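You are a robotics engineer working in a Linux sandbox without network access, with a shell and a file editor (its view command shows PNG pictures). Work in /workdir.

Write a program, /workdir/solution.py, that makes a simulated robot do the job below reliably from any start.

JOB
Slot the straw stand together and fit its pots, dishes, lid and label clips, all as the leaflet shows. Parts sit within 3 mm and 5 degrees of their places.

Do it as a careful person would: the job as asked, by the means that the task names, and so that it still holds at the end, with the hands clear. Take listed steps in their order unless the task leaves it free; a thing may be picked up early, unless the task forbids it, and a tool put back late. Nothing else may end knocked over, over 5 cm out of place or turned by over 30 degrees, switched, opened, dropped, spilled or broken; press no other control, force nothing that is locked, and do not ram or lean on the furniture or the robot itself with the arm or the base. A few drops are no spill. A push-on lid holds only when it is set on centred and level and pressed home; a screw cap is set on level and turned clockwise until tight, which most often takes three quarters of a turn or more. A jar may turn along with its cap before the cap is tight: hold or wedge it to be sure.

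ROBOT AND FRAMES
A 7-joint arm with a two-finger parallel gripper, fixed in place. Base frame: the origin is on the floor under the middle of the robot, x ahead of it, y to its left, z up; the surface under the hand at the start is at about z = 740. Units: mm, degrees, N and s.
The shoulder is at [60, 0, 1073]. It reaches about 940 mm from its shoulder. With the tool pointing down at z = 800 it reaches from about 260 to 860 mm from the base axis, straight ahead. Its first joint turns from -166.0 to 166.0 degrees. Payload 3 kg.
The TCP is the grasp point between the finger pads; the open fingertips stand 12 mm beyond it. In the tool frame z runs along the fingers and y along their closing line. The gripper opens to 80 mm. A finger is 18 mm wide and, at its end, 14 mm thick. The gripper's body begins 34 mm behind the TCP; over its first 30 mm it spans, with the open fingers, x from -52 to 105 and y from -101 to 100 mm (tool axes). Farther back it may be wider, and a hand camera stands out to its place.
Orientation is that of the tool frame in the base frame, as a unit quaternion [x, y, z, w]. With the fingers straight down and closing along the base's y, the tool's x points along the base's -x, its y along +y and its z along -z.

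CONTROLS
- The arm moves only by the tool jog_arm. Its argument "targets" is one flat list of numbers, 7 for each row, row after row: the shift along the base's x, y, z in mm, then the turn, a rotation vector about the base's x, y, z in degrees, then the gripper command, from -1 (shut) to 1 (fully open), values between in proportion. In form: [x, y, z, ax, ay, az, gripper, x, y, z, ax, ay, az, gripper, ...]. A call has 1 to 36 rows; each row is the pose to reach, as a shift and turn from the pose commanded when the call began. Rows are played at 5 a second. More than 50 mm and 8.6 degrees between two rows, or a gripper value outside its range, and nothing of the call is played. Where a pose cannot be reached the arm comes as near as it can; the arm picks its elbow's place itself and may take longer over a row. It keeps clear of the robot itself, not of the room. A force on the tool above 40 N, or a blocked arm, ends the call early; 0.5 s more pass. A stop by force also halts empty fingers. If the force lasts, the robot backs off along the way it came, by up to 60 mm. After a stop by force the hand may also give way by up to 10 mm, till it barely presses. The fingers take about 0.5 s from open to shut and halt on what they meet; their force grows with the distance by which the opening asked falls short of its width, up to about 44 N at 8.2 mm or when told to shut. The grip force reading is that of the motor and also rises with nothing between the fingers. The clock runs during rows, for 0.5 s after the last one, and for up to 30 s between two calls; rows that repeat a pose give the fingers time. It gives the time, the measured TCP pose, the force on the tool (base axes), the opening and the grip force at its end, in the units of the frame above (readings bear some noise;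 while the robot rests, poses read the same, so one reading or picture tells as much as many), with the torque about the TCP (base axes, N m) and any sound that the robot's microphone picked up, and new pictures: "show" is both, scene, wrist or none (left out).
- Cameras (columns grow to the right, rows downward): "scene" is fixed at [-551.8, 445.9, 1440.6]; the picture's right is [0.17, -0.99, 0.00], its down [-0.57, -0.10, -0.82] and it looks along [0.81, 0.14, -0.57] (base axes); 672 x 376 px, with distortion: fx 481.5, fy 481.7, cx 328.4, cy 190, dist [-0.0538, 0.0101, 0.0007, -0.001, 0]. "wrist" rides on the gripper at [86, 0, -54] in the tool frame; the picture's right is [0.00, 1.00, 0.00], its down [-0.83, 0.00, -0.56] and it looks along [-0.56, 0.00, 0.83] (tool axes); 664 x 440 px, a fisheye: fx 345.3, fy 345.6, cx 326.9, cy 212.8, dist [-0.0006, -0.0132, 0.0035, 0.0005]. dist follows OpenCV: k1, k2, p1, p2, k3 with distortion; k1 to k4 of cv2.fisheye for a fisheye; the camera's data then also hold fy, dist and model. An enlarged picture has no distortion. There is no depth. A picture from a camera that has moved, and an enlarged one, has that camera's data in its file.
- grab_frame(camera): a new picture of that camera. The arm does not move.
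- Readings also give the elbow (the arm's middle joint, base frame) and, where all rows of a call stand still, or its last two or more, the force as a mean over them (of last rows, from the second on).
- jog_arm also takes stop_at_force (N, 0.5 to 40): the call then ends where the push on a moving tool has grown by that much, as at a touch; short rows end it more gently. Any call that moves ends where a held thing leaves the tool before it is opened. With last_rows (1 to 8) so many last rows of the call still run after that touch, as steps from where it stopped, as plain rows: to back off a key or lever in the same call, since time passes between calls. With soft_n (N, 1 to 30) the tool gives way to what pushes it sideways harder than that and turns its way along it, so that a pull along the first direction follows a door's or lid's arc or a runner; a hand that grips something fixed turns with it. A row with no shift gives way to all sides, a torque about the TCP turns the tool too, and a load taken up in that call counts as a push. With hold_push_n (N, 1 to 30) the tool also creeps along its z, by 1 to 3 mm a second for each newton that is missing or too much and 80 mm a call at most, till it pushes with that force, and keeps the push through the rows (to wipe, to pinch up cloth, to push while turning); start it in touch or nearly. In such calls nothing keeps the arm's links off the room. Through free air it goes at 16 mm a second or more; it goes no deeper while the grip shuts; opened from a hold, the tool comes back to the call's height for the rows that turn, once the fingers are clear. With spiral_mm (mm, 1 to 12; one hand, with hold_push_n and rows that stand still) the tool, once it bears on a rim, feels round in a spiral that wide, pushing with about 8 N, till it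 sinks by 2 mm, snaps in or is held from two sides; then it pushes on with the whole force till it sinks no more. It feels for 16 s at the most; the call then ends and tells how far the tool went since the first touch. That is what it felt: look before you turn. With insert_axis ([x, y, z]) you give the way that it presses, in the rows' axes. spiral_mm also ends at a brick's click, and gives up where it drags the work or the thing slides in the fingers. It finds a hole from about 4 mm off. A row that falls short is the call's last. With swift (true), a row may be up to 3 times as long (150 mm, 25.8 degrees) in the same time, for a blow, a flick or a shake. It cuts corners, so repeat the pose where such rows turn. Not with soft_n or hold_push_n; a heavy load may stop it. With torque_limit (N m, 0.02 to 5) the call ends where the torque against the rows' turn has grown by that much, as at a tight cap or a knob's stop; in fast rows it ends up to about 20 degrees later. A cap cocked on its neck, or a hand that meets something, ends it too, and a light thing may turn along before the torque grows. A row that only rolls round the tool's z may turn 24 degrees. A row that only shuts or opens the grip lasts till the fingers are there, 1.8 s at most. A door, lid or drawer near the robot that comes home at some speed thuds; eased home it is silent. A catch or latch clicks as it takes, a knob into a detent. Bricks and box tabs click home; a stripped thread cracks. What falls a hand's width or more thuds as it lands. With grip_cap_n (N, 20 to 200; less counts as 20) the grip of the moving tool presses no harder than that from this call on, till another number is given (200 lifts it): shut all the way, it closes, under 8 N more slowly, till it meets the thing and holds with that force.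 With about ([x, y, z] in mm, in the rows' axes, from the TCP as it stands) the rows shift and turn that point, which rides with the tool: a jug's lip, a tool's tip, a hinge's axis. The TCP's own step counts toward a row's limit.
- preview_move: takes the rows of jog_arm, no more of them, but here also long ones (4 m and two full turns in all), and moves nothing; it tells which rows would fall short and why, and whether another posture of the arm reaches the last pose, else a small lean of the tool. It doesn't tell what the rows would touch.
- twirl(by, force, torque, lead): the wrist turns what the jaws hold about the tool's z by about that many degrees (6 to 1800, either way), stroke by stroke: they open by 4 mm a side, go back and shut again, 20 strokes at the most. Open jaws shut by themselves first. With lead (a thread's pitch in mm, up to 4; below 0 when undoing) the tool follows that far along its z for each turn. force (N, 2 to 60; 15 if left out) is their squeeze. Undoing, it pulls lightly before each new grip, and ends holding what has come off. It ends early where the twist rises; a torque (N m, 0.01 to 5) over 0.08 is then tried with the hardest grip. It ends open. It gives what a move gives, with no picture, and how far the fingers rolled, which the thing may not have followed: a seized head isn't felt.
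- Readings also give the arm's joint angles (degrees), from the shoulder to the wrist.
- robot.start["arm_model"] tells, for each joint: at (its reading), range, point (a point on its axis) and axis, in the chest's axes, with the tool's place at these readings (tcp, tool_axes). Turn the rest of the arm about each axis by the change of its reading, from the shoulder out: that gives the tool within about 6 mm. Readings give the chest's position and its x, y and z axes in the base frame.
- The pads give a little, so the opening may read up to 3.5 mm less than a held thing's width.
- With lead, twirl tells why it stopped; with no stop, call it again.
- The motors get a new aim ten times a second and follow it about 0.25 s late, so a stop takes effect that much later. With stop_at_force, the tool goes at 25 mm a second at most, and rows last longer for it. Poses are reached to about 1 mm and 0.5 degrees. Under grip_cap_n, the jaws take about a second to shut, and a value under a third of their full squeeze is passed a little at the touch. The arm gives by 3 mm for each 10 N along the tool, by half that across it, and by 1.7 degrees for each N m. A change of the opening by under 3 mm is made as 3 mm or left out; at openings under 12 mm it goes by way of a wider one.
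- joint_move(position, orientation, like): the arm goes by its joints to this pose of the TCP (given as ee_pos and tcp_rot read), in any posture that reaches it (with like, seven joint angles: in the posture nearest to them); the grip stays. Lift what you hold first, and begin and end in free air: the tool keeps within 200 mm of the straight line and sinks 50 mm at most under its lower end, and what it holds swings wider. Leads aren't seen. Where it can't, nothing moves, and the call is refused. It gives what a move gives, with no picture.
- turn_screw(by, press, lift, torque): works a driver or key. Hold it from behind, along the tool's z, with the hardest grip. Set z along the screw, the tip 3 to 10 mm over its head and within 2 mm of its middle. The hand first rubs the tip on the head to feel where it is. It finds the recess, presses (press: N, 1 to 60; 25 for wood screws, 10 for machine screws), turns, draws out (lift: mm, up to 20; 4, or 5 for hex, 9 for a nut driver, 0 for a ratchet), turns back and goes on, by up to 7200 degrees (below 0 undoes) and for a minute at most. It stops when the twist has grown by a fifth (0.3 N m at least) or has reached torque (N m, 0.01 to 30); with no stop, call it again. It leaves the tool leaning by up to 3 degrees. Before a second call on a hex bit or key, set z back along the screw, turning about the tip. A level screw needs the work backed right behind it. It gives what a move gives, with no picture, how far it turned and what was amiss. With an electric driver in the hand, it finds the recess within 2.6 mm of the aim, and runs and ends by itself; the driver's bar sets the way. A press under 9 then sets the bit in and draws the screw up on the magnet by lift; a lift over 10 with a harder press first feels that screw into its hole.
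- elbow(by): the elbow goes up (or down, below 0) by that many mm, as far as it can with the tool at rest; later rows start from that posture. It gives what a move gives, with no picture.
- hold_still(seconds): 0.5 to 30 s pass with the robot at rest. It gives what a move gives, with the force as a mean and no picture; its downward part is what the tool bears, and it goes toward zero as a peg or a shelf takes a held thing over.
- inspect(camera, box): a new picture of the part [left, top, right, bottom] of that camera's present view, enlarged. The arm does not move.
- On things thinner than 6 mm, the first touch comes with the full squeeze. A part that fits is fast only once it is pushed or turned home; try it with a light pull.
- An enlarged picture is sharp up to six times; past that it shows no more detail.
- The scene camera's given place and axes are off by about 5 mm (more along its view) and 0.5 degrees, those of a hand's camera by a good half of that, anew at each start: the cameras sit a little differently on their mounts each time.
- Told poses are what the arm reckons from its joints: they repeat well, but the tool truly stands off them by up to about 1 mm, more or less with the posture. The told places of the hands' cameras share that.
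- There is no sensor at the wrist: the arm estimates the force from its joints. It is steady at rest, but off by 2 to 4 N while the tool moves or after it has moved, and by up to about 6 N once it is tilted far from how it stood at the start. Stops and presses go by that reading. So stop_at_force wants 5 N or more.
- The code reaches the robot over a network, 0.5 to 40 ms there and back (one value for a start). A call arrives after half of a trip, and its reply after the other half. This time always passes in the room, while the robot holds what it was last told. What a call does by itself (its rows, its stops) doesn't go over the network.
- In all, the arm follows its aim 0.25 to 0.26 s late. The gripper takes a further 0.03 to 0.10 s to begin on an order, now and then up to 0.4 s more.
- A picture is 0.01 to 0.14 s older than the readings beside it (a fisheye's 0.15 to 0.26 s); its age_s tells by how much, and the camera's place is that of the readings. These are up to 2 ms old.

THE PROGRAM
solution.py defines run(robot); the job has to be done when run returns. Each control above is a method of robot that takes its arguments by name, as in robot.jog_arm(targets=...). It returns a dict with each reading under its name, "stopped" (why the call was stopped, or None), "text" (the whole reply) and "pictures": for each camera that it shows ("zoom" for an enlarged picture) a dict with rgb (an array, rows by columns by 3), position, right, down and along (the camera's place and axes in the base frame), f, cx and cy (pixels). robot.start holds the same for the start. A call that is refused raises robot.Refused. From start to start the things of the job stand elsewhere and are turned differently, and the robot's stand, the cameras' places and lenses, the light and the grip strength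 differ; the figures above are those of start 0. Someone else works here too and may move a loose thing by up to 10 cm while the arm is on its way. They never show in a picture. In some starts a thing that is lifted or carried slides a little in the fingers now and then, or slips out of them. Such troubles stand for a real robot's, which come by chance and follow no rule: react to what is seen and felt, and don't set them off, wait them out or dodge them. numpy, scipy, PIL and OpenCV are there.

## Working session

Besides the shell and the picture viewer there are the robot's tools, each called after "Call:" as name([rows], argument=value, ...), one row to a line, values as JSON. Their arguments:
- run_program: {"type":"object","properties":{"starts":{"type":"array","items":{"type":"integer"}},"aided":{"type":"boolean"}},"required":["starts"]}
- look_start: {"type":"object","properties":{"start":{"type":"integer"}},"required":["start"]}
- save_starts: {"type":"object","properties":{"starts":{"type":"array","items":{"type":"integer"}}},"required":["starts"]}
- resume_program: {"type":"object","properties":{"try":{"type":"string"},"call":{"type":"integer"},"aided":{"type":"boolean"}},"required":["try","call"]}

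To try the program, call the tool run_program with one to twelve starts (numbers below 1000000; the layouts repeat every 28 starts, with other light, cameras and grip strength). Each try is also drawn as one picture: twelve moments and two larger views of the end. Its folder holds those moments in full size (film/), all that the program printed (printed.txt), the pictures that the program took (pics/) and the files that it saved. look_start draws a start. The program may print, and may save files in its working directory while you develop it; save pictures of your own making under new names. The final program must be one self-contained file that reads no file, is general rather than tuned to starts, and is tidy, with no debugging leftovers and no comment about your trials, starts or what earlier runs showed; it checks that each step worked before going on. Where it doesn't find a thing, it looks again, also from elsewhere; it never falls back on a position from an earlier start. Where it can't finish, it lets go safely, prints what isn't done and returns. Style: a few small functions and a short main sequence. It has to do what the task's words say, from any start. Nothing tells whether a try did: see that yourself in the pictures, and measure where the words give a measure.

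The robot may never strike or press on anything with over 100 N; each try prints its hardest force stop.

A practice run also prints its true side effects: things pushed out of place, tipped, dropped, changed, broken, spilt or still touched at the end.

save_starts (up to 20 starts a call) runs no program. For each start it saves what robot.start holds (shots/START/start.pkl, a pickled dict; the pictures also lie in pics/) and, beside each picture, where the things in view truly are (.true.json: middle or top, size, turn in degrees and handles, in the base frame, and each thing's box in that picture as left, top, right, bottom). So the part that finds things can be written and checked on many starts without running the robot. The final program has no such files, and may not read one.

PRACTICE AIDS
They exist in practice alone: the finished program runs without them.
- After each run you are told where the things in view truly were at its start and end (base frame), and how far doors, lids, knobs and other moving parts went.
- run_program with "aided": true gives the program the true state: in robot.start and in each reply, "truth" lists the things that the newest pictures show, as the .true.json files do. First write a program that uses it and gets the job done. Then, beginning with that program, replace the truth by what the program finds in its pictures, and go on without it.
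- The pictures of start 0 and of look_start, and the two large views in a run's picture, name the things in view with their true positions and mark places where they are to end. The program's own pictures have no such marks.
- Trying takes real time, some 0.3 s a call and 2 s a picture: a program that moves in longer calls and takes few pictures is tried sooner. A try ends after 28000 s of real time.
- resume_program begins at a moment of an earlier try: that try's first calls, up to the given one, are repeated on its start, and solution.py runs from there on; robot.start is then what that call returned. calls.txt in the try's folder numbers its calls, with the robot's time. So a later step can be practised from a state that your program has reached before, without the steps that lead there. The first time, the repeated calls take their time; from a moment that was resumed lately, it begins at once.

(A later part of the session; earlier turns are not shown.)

```bash
cd /workdir; ls; ls runs | tail -5; wc -l src/*.py; cat tools/lg.sh; cat tools/mkdev.sh; cat tools/mk.sh; cat /tmp/cfg.py; cat tools/drop.py tools/x6.py
```

```text
__pycache__
pics
runs
shots
solution.py
src
start0
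tools
022_start72
022_start73
022_start74
022_start75
022_start93
  214 src/a_geometry.py
  245 src/b_vision.py
  150 src/c_search.py
  143 src/d_arm.py
  185 src/e_plan.py
  273 src/f_bench.py
  347 src/g_work.py
 1557 total
#!/bin/bash
# compact log: only unusual lines
python3 - "$@" <<'P'
import sys,re,glob
for d in sys.argv[1:]:
  for f in sorted(glob.glob(f'/workdir/runs/{d}/printed.txt')):
    print('-----',f.split('/')[-2]); head=''
    for l in open(f):
        l=l.rstrip()
        if not l.strip(): continue
        nums=[float(x) for x in re.findall(r'-?\d+\.?\d*(?:e-?\d+)?',l[l.find('['):l.find(']')])] if '[' in l else []
        m=re.search(r' (\d\.\d+) \[',l); share=float(m.group(1)) if m else 1
        big=max(map(abs,nums),default=0)
        if l.strip().startswith('=='):
            head=l
            if 'stopover' not in l: continue
            head=''
        elif l.strip().startswith('pose ') or l.startswith('real '): continue
        elif 'TRUTH leaflet' in l or 'gripped' in l or 'arrange' in l: continue
        elif ' refresh ' in l and share>0.6 and big<6: continue
        elif ' search ' in l and 'leaflet' not in l and nums[0]>0.45 and head=='': continue
        elif ' search leaflet' in l and nums[0]>0.3: continue
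        elif re.search(r'\d (measured|in hand|stand|checked) ',l) and share>0.68 and big<(1.6 if 'stand' not in l else 4.6): continue
        elif 'calibrated' in l and share>.8: continue
        elif ('lowered' in l or 'pressed' in l or 'set down' in l) and (abs(nums[2])<1.5 or 'medium' in head and abs(nums[2]-26)<1.5): continue
        if head.strip(): print(re.sub(' +',' ',head)[:130]); head=' '
        print(re.sub(' +',' ',re.sub(r' j \[.*?\]|; the commanded.*?one|stopped in row ','',l))[:150])
P
#!/bin/bash
cd /workdir; tools/mk.sh tools/dbg.py tools/dev.py "$@"
#!/bin/bash
cd /workdir; cat src/*.py "$@" > solution.py; python3 -m py_compile solution.py
WHICH, CHANCE, SALT, LAST, ROWS = (0, 3), 1, 1, 3, (10, 17)


# ---- development: let a held part fall at a chosen row
DROP = {'row': None}
_follow = Arm.follow
def follow(self, poses, **options):
    held = BENCH and any(p.parent is HAND for p in BENCH[0].parts)
    if held and DROP['row'] is not None and norm(difference(HAND.pose, poses[-1])) > 1:
        if DROP['row'] < len(poses):
            n, DROP['row'] = DROP['row'], None
            first = max(n - 18, 0)
            if first: _follow(self, poses[:first], **options)
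            wide = opening_for(BENCH[0].grip)
            rows = [[*difference(HAND.pose, pose), (self.opening if k + first < n else wide) / 40 - 1] for k, pose in enumerate(poses[first:n + 2])]
            rows += [rows[-1]] * 3
            self.read(self.robot.jog_arm(targets=np.ravel(rows).tolist()))
            self.moved = True
            _follow(self, [HAND.pose] * 3)
            print('   DROPPED at row', n, 'of', len(poses), self.reply['ee_pos'])
            return 'the held thing left the tool'
        DROP['row'] -= len(poses)
    return _follow(self, poses, **options)
Arm.follow = follow


# ---- development: force drops on the first carry of some parts
_install, SEEN_PARTS = install, set()
def install(bench, part):
    i = bench.parts.index(part)
    if part not in SEEN_PARTS:
        SEEN_PARTS.add(part)
        rng = np.random.default_rng(int(abs(bench.arm.robot.start['pictures']['scene']['position'][0]) * 10) + i + SALT)
        if i in WHICH and rng.random() < CHANCE:
            DROP['row'] = int(rng.integers(*ROWS))
    if i > LAST: raise KeyboardInterrupt
    _install(bench, part); DROP['row'] = None
_run6 = _run
def _run(robot):
    try: _run6(robot)
    except KeyboardInterrupt: print('FINISHED TEST')
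```

```bash
cd /workdir; cat src/a_geometry.py src/b_vision.py
```

```text
"""Builds the straw stand as its leaflet shows. Units: mm and degrees; poses are 4x4 matrices."""
from collections import namedtuple
from contextlib import contextmanager, suppress
from functools import lru_cache
from itertools import product

import cv2
import numpy as np
from numpy.linalg import inv, norm
from scipy.spatial import ConvexHull, KDTree
from scipy.spatial.transform import Rotation

TABLE_Z = 740.0
RANDOM = np.random.default_rng(1)


class Mishap(Exception):
    """A step did not go as it should."""


class Lost(Mishap):
    """A thing is not where it was thought to be."""

    def __init__(self, thing, message):
        super().__init__(message)
        self.thing = thing


class Stuck(Mishap):
    """A part lies so that no grip takes it."""


# ---------------------------------------------------------------- poses and shapes

def frame(x=0.0, y=0.0, z=0.0, yaw=0.0, pitch=0.0, roll=0.0):
    pose = np.eye(4)
    pose[:3, :3] = Rotation.from_euler("ZYX", [yaw, pitch, roll], degrees=True).as_matrix()
    pose[:3, 3] = x, y, z
    return pose


def nudge(steps):
    """The pose(s) of a shift and a rotation vector."""
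    rows = np.array(steps, float).reshape(-1, 6)
    poses = np.tile(np.eye(4), (len(rows), 1, 1))
    poses[:, :3, :3] = Rotation.from_rotvec(rows[:, 3:], degrees=True).as_matrix()
    poses[:, :3, 3] = rows[:, :3]
    return poses.reshape(np.shape(steps)[:-1] + (4, 4))


def difference(start, end):
    """The shift and the rotation vector that lead from one pose to another."""
    turn = Rotation.from_matrix(end[:3, :3] @ start[:3, :3].T).as_rotvec(degrees=True)
    return np.r_[end[:3, 3] - start[:3, 3], turn]


def rotate(pose, vectors):
    return vectors @ np.swapaxes(pose[..., :3, :3], -1, -2)


def apply(pose, points):
    return rotate(pose, points) + pose[..., None, :3, 3]


def unit(vectors):
    return vectors / (norm(vectors, axis=-1, keepdims=True) + 1e-12)


def heading(vector):
    return np.degrees(np.arctan2(vector[1], vector[0]))


def box(xs, ys, zs):
    return np.array(list(product(xs, ys, zs)), float)


def slab(outline, half):
    """An outline in x and z, given a thickness in y."""
    return np.array([(x, y, z) for x, z in outline for y in (-half, half)], float)


class Shape:
    """A union of convex solids, with points along its edges; bevel is their radius outside sharp."""

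    def __init__(self, solids, bevel=0.0, sharp=(0, 0), spacing=3.0):
        self.solids, self.corners = solids, np.vstack(solids)
        self.middle = (self.corners.min(0) + self.corners.max(0)) / 2
        self.radius = norm(self.corners - self.middle, axis=1).max()
        hulls = [ConvexHull(solid) for solid in solids]
        faces = [np.unique(hull.equations.round(6), axis=0) for hull in hulls]
        self.planes = np.array([np.resize(f, (max(map(len, faces)), 4)) for f in faces])
        edges = [row for hull in hulls for row in edge_points(hull, spacing)]
        edges += [row for row in edge_points(ConvexHull(self.corners), spacing) if row[2] @ row[3] > 0.85]
        edges = np.array(edges)
        bare = np.all([self.distance(edges[:, 0] + 0.1 * edges[:, k]) > 0.04 for k in (2, 3)], 0)
        self.edges = edges[bare & (self.distance(edges[:, 0]) < 0.1)]
        self.bevel = bevel * (abs(self.edges[:, 0, :2]) >= sharp).any(1, keepdims=True)

    def seen_from(self, eye):
        """The edge points in sight, their directions, and the way out of the outline (0 at a crease)."""
        point, along, first, second = np.swapaxes(self.edges, 0, 1)
        ray, outward = unit(point - eye), unit(first + second)
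        facing = np.array([(first * ray).sum(1), (second * ray).sum(1)]) < 0
        bend = (first * second).sum(1, keepdims=True)
        outline = facing[0] != facing[1]
        keep = (outline | (facing.all(0) & (bend[:, 0] < 0.85))) & (abs((along * ray).sum(1)) < 0.97)
        keep[keep] = ~self.hides(eye, (point + 0.3 * outward)[keep])
        grazing = unit(np.cross(along, ray))
        grazing *= np.sign((grazing * outward).sum(1, keepdims=True)) * outline[:, None]
        rounding = np.where(outline[:, None], grazing, outward) - (first + second) / (1 + bend)
        return np.stack([point + self.bevel * rounding, along, grazing], 1)[keep]

    def distance(self, points):
        """About how far the points are outside the shape."""
        return (self.planes[..., :3] @ points.T + self.planes[..., 3:]).max(1).min(0)

    def hides(self, eye, points):
        """Which points lie behind the shape as seen from the eye."""
        hidden = norm(np.cross(unit(points - eye), self.middle - eye), axis=1) < self.radius
        rays = points[hidden] - eye
        slope = self.planes[..., :3] @ rays.T + 1e-9
        crossing = -(self.planes[..., :3] @ eye + self.planes[..., 3])[..., None] / slope
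        enter = np.where(slope < 0, crossing, 0).max(1)
        leave = np.where(slope > 0, crossing, 1).min(1)
        hidden[hidden] = (enter < np.minimum(leave, 1 - 1 / norm(rays, axis=1))).any(0)
        return hidden


def edge_points(hull, spacing):
    """Yields point, direction and both face normals along the edges of a convex solid."""
    for face, (corners, neighbours) in enumerate(zip(hull.simplices, hull.neighbors)):
        for k, other in enumerate(neighbours):
            first, second = hull.equations[[face, other], :3]
            start, end = hull.points[np.delete(corners, k)]
            if other > face and first @ second < 0.995:
                count = int(norm(end - start) / spacing + 0.3)
                for share in (np.arange(count) + 0.5) / max(count, 1):
                    yield start + share * (end - start), unit(end - start), first, second


@lru_cache(maxsize=None)
def merged(*shapes_and_poses):
    """One shape made of several, each given with its pose as a tuple."""
    return Shape([apply(np.reshape(pose, (4, 4)), solid) for shape, pose in shapes_and_poses for solid in shape.solids])


def base_shape():
    lands = [[(-108, 8), (-108, 18), (-89.7, 18), (-88.3, 16), (-88.3, 8)],
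             [(-79.7, 8), (-79.7, 16), (-78.3, 18), (-5.7, 18), (-4.3, 16), (-4.3, 8)]]
    solids = [slab(land, 67.4) * (side, 1, 1) for land in lands for side in (1, -1)]
    solids += [box((-108, 108), (67.4 * side, 78 * side), (8, 18)) for side in (1, -1)]
    return Shape(solids + [box((-108, 108), (-78, 78), (0, 8))], 1.3, sharp=(100, 72))


def panel_shape():
    teeth = [[(-67, 28), (-67, 44.2), (-65.2, 46), (-60.1, 46), (-58.3, 44.2), (-58.3, 28)],
             [(-49.7, 28), (-49.7, 44.2), (-47.9, 46), (-14.1, 76), (-12.3, 74.2), (-12.3, 28)],
             [(-3.7, 43), (-3.7, 74.2), (-1.9, 76), (47.9, 100), (49.7, 98.2), (49.7, 43)],
             [(58.3, 55), (58.3, 98.2), (60.1, 100), (65.2, 100), (67, 98.2), (67, 55)]]
    steps = [box((x, 67), (-4, 4), zs) for x, zs in ((-67, (0, 28)), (-12.3, (28, 43)), (49.7, (43, 55)))]
    return Shape([slab(tooth, 4) for tooth in teeth] + steps)


def board_shape(height, slot):
    teeth = [slab([(a, slot), (a, 1.8), (a + 1.8, 0), (b - 1.8, 0), (b, 1.8), (b, slot)], 4)
             for a, b in ((-102, -88.3), (-79.7, -4.3), (4.3, 79.7), (88.3, 102))]
    return Shape(teeth + [box((-102, 102), (-4, 4), (slot, height))])


def tub_shape(width, height, radius, bevel):
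    """An open, slightly tapered box with round corners and a wall of 3 mm."""
    def ring(inset, z):
        low = 1 - z / height
        half, round_by = np.array([37 - 1.3 * low, width / 2 - 2.1 * low]) - inset, max(radius - 1.8 * low - inset, 1)
        return np.array([(*(half - round_by) * signs + round_by * np.array([np.cos(angle), np.sin(angle)]), z)
                         for k, signs in enumerate(((1, 1), (-1, 1), (-1, -1), (1, -1)))
                         for angle in np.radians(90 * k + np.arange(0, 91, 30))])
    rings = np.array([ring(inset, z) for inset in (0, 3) for z in (0, height)])
    walls = [rings[:, [k - 1, k]].reshape(-1, 3) for k in range(16)]
    return Shape(walls + [np.vstack([ring(1, 0), ring(1, 3)])], bevel)


def lid_shape():
    circle = [(np.cos(angle), np.sin(angle)) for angle in np.radians(np.arange(0, 360, 22.5))]
    knob = [np.array([(r * c, r * s, z) for z in zs for c, s in circle]) for r, zs in ((7, (12, 20)), (8.6, (20, 29)))]
    return Shape([box((-33, 33), (-13.6, 13.6), (0, 8)), box((-36.8, 36.8), (-18, 18), (8, 12))] + knob, 1.0)


def clip_shape():
    legs = [box((-30.7, 30.7), (4.2 * side, 7.3 * side), (0, 12)) for side in (1, -1)]
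    return Shape(legs + [box((-30.7, 30.7), (-7.3, 7.3), (12, 34))])


def rest_shape():
    bars = [box((33.5 * side, 49.5 * side), ys, (8, 22)) for side in (1, -1)
            for ys in ((-73, -56.5), (-47.5, -4.5), (4.5, 47.5), (56.5, 73))]
    return Shape(bars + [box((-65, 65), (-75, 75), (0, 8))], 0.8)


def leaflet_shape():
    return Shape([slab([(-66, 0), (-64, 0), (66, 265), (68, 265)], 210)], spacing=6.0)


@lru_cache(maxsize=None)
def hand_shape(gap, with_camera=False):
    """The gripper in the tool's frame."""
    finger = [box((-9, 9), (0, 14.5), (-6, 12)),
              np.vstack([box((-9, 9), (7, 15.5), [-6]), box((-10.5, 10.5), (17, 26), [-22])]),
              box((-10.5, 10.5), (11, 26), (-22, -34))]
    body = [box((-21, 21), (-101, 101), (-34, -115)), box((-45, 45), (-45, 45), (-90, -260)),
            box((-52, -29), (-22, 22), (-45, -82))]
    camera = [box((72, 106), (-15, 15), (-48, -85)), box((20, 90), (-6, 6), (-68, -100))]
    fingers = [(solid + (0, gap / 2, 0)) * (1, side, 1) for solid in finger for side in (1, -1)]
    return Shape(fingers + body + camera * with_camera, spacing=4.0)


# ---------------------------------------------------------------- pictures and model fitting

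LENS = frame(86.2, 0, -54.1) @ frame(pitch=-34.2) @ frame(yaw=90)  # the wrist camera in the tool's frame
COLOURS = {  # a stretch of (log red/green, log green/blue), counted from the table's, and its width
    "wood": ((0.10, 0.18), (0.23, 0.43), 0.06), "brown": ((0.20, 0.17), (0.45, 0.55), 0.06),
    "yellow": ((0.18, 0.60), (0.45, 2.60), 0.14), "green": ((-0.25, 0.15), (-1.60, 1.10), 0.16),
    "white": ((0.00, 0.02), (0.04, 0.08), 0.06), "black": ((0.00, -0.06), (0.03, 0.02), 0.08)}


class Thing:
    """A shape with a pose, which is relative to its parent: another thing, or the room."""

    def __init__(self, name, shape=None, colour=None, pose=None, parent=None):
        self.name, self.shape, self.colour, self.pose, self.parent = name, shape, colour, pose, parent

    def world(self, view=None):
        if self is HAND and view:
            return view.hand
        return self.parent.world(view) @ self.pose if self.parent else self.pose

    def attach(self, parent):
        self.pose, self.parent = inv(parent.world()) @ self.world() if parent else self.world(), parent

    def rides_on(self, other):
        return self is other or bool(self.parent and self.parent.rides_on(other))


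HAND = Thing("hand", pose=np.eye(4))
CAMERA = Thing("camera", pose=LENS, parent=HAND)


class View:
    """A picture of the wrist camera, with the hand's pose and shape at that moment."""
    cast = np.zeros(2)

    def __init__(self, picture, gap):
        told = np.eye(4)
        told[:3] = np.array([picture[key] for key in ("right", "down", "along", "position")]).T
        self.hand, self.fingers = told @ inv(LENS), hand_shape(round(gap))
        self.focal = np.array([picture["f"], picture.get("fy", picture["f"])])
        self.centre = np.array([picture["cx"], picture["cy"]])
        self.fisheye = picture["dist"] if picture.get("model") == "fisheye" else None
        self.rgb = cv2.GaussianBlur(picture["rgb"].astype(np.float32), (0, 0), 0.8)

    def project(self, points):
        """Pixels of points given in the camera's frame."""
        if self.fisheye is None:
            return self.centre + self.focal * points[..., :2] / np.maximum(points[..., 2:], 1e-3)
        side = np.hypot(points[..., :1], points[..., 1:2]) + 1e-9
        angle = np.arctan2(side, points[..., 2:])
        bent = angle * np.polyval([*self.fisheye[::-1], 1], angle ** 2)
        return self.centre + self.focal * points[..., :2] * bent / side

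    def placing(self, thing):
        """The thing's pose in the camera's frame."""
        return inv(CAMERA.world(self)) @ thing.world(self)

    def inside(self, pixels, margin=3):
        height, width = self.rgb.shape[:2]
        return (pixels >= margin).all(-1) & (pixels < (width - margin, height - margin)).all(-1)

    def clear(self, pixels, margin):
        """Whether the pixels are in the part of the picture that the hand leaves free."""
        return self.inside(pixels, margin) & (pixels[..., 1] < self.project(np.array([0, 0.4, 1]))[1] - margin)

    def shows(self, placings, shape, margin=20):
        return self.clear(self.project(apply(placings, shape.middle[None]))[..., 0, :], margin)

    def hidden(self, points, things):
        """Which points, given in the camera's frame, lie behind the hand or one of the things."""
        hidden = np.zeros(len(points), bool)
        for shape, thing in [(self.fingers, HAND)] + [(t.shape, t) for t in things]:
            back = inv(self.placing(thing))
            hidden |= shape.hides(back[:3, 3], apply(back, points))
        return hidden


def sample(image, pixels):
    flat = pixels.astype(np.float32).reshape(len(pixels), -1, 2)
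    found = cv2.remap(image, flat, None, cv2.INTER_LINEAR)
    return found.reshape(*pixels.shape[:-1], -1)


def chroma(rgb):
    return -np.diff(np.log(rgb + 3))


def likeness(rgb, colour):
    """From 0 to 1, how much the pixels are of this colour."""
    start, end, width = COLOURS[colour]
    offset, stretch = chroma(rgb) - View.cast - start, np.subtract(end, start)
    offset -= np.clip(offset @ stretch / (stretch @ stretch), 0, 1)[..., None] * stretch
    return 1 / (1 + (norm(offset, axis=-1) / width) ** 4)


def visible_edges(view, thing, things):
    """The thing's edges that the view should show, in the thing's frame."""
    placing = view.placing(thing)
    edges = thing.shape.seen_from(inv(placing)[:3, 3])
    edges = edges[view.inside(view.project(apply(placing, edges[:, 0])), 6)]
    return edges[~view.hidden(apply(placing, edges[:, 0] + edges[:, 2] / 2), [t for t in things if t is not thing])]


class Trace:
    """The picture's edges, up to span pixels to either side of each point of a thing's edges."""

    def __init__(self, view, thing, edges, span):
        self.view, self.thing, self.points = view, thing, edges[:, 0]
        placing = view.placing(thing)
        seen, along, out = apply(placing, edges[:, 0]), rotate(placing, edges[:, 1]), rotate(placing, edges[:, 2])
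        self.outline, self.pixels = out.any(1), view.project(seen)
        tangents = unit(view.project(seen + along) - self.pixels)
        across = view.project(seen + np.where(self.outline[:, None], out, unit(np.cross(seen, along)))) - self.pixels
        scale = (across * tangents[:, ::-1] * (1, -1)).sum(1, keepdims=True)
        self.normals, self.scale = tangents[:, ::-1] * (1, -1) * np.sign(scale), abs(scale[:, 0])
        steps = np.arange(-span - 3, span + 4)
        lines = self.pixels[:, None] + steps[:, None] * self.normals[:, None]
        profile = np.mean([sample(view.rgb, lines + k * tangents[:, None]) for k in (-2, 0, 2)], 0)
        slope = norm(np.gradient(profile, axis=1), axis=2) / (profile.mean(2) + 25)
        left, here, right = slope[:, 2:-4], slope[:, 3:-3], slope[:, 4:-2]
        alike = likeness(profile, thing.colour)
        inner, outer = np.maximum(alike[:, :-6], alike[:, 1:-5]), alike[:, 6:]
        colour = np.where(self.outline[:, None], 0.15 + 0.85 * inner * (1 - 0.4 * outer), 0.15 + 0.35 * inner)
        self.strength = (here >= left) * (here > right) * (here > 0.012) * here / (here + 0.03) * colour
        self.offsets = steps[3:-3] + 0.5 * (left - right) / np.minimum(left - 2 * here + right, -1e-9)

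    def shifts(self):
        """How many pixels each point has moved across its edge since the trace was taken."""
        pixels = self.view.project(apply(self.view.placing(self.thing), self.points))
        return ((pixels - self.pixels) * self.normals).sum(1)


def survey_edges(shown, views, things, span, place, size):
    """Traces the edges of the shown things, and finds how they move with each of the size steps of place."""
    edges = [(view, thing, visible_edges(view, thing, things)) for view in views for thing in shown]
    traces = [Trace(*edge, span) for edge in edges if len(edge[2])]
    if not traces:
        raise Lost(shown[0], f"the {shown[0].name} is out of sight")
    slopes = []
    for step in 0.01 * np.eye(size + 1, size):
        place(step)
        slopes.append(np.concatenate([trace.shifts() for trace in traces]) / 0.01)
    return [np.transpose(slopes[:-1])] + [np.concatenate([getattr(trace, name) for trace in traces])
                                          for name in ("scale", "outline", "strength", "offsets")]


def fit(shown, freedom, views, things, reaches=(2, 1, 0.5, 0.4)):
    """Adjusts poses until the edges of the shown things lie on the nearest ones in the views.

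    freedom maps a thing to (pivot, spread): it may shift and turn about the pivot, a frame of
    its own, by about spread. Returns the share of the expected outline that was seen."""
    starts, steps = {thing: thing.pose for thing in freedom}, np.zeros(6 * len(freedom))

    def place(change):
        for (thing, (pivot, spread)), step in zip(freedom.items(), (steps + change).reshape(-1, 6)):
            thing.pose = starts[thing] @ pivot @ nudge(step * spread) @ inv(pivot)

    for reach in reaches:
        slopes, scale, outline, strength, offsets = survey_edges(shown, views, things, int(6 + 8 * reach), place, len(steps))
        merit = strength * np.exp(-0.5 * (offsets / np.maximum(reach * scale, 1.5)[:, None]) ** 2)
        found, target = merit.max(1) > 0.04, offsets[np.arange(len(merit)), merit.argmax(1)]
        noise, change = np.hypot(0.15 * scale, 0.4), np.zeros_like(steps)
        for _ in range(6):
            miss = (slopes @ change - target) / np.maximum(0.6 * reach * scale, 1.5 * noise)
            weighted = slopes.T * found * (0.4 + 0.6 * outline) / (3 * noise * (1 + miss ** 2)) ** 2
            change = np.linalg.solve(weighted @ slopes + np.eye(len(steps)), weighted @ target - steps)
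        place(change)
        steps += change
    return float((found * outline * (abs(slopes @ change - target) < 3 * noise)).sum() / max(outline.sum(), 20))


def support(thing, views, things):
    """By how many points the thing's edges that the views bear out outweigh those that are missing."""
    traces = [Trace(view, thing, edges, 6) for view in views if len(edges := visible_edges(view, thing, things))]
    total = 0.0
    for trace in traces:
        near = abs(trace.offsets) < 2.5 * np.hypot(0.15 * trace.scale, 0.4)[:, None]
        found = (near * trace.strength).max(1) > 0.04
        total += np.where(found, 1, np.where(trace.outline, -2, -0.5)).sum()
    return total


def leap(shown, thing, pivot, spread, views, things):
    """Tries many poses of a thing within spread; takes one, and says so, if clearly more edges bear it out."""
    start, span = thing.pose, 100

    def place(step):
        thing.pose = start @ pivot @ nudge(step * spread) @ inv(pivot)

    slopes, scale, _, strength, _ = survey_edges(shown, views, things, span, place, 6)
    some = slice(None, None, len(scale) // 500 + 1)
    slopes, scale, strength = slopes[some], scale[some], strength[some]
    along_axes = np.kron(np.linspace(-7, 7, 141)[:, None], np.eye(6))
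    trials = np.vstack([along_axes, RANDOM.normal(size=(3000, 6)) * RANDOM.uniform(0.2, 1.3, (3000, 1))])
    for width, count in ((1.2, 40), (0.8, 20), (0.5, 10), (0.35, 5), (0.35, 1)):
        sigma, support = np.maximum(width * scale, 1.2)[:, None], np.zeros_like(strength)
        for k in range(-12, 13):
            support = np.maximum(support, np.roll(strength, k, 1) * np.exp(-0.5 * (k / sigma) ** 2))
        support[:, [0, -1]] = 0
        index = np.clip(np.rint(trials @ slopes.T) + span, 0, 2 * span).astype(int)
        merit = support[np.arange(len(scale)), index].sum(1) - 0.3 * norm(trials, axis=1)
        best = trials[np.argsort(-merit)[:count]]
        scatter = inv((slopes / sigma).T @ (slopes / sigma) * 12 / len(scale) + 10 * np.eye(6))
        trials = np.vstack([best, np.repeat(best, 800 // count, 0) + RANDOM.multivariate_normal(np.zeros(6), scatter, 800)])
    gain = merit.max() - support[:, span].sum()
    LEAPS.append((round(gain, 1), round(support[:, span].sum()), (best[0] * spread).round(1)))  #DBG
    better = gain > 1.5 + 0.025 * merit.max()
    place(best[0] * better)
    return better


def slide(thing, views, things):
    """Tries the thing at other places along its length; takes one, and says so, if it is clearly borne out better."""
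    start, merits = thing.pose, {}
    for shift in np.arange(-36, 37, 1.5):
        thing.pose = start @ frame(shift)
        merits[shift] = support(thing, views, things) - 4 * bool(shift) - abs(shift) / 10
    best = max(merits, key=merits.get)
    LEAPS.append((round(merits[best] - merits[0], 1), best))  #DBG
    thing.pose = start @ frame(best)
    return best != 0


def refit(shown, thing, pivot, play, views, things):
    """Fits a thing near its pose, and farther off where the views ask for that."""
    spread, roam = play
    for _ in range(3):
        share = fit(shown, {thing: (pivot, spread)}, views, things)
        if not leap(shown, thing, pivot, roam, views, things):
            break
    return share


def refit_loose(part, pivot, play, view, things):
    """Fits a part anew that may also have slid; a board's long edges don't show that."""
    for _ in range(3):
        share = refit([part], part, pivot, play, [view], things)
        if "board" not in part.name or not slide(part, [view], things):
            break
    return share


LEAPS = []  #DBG
```

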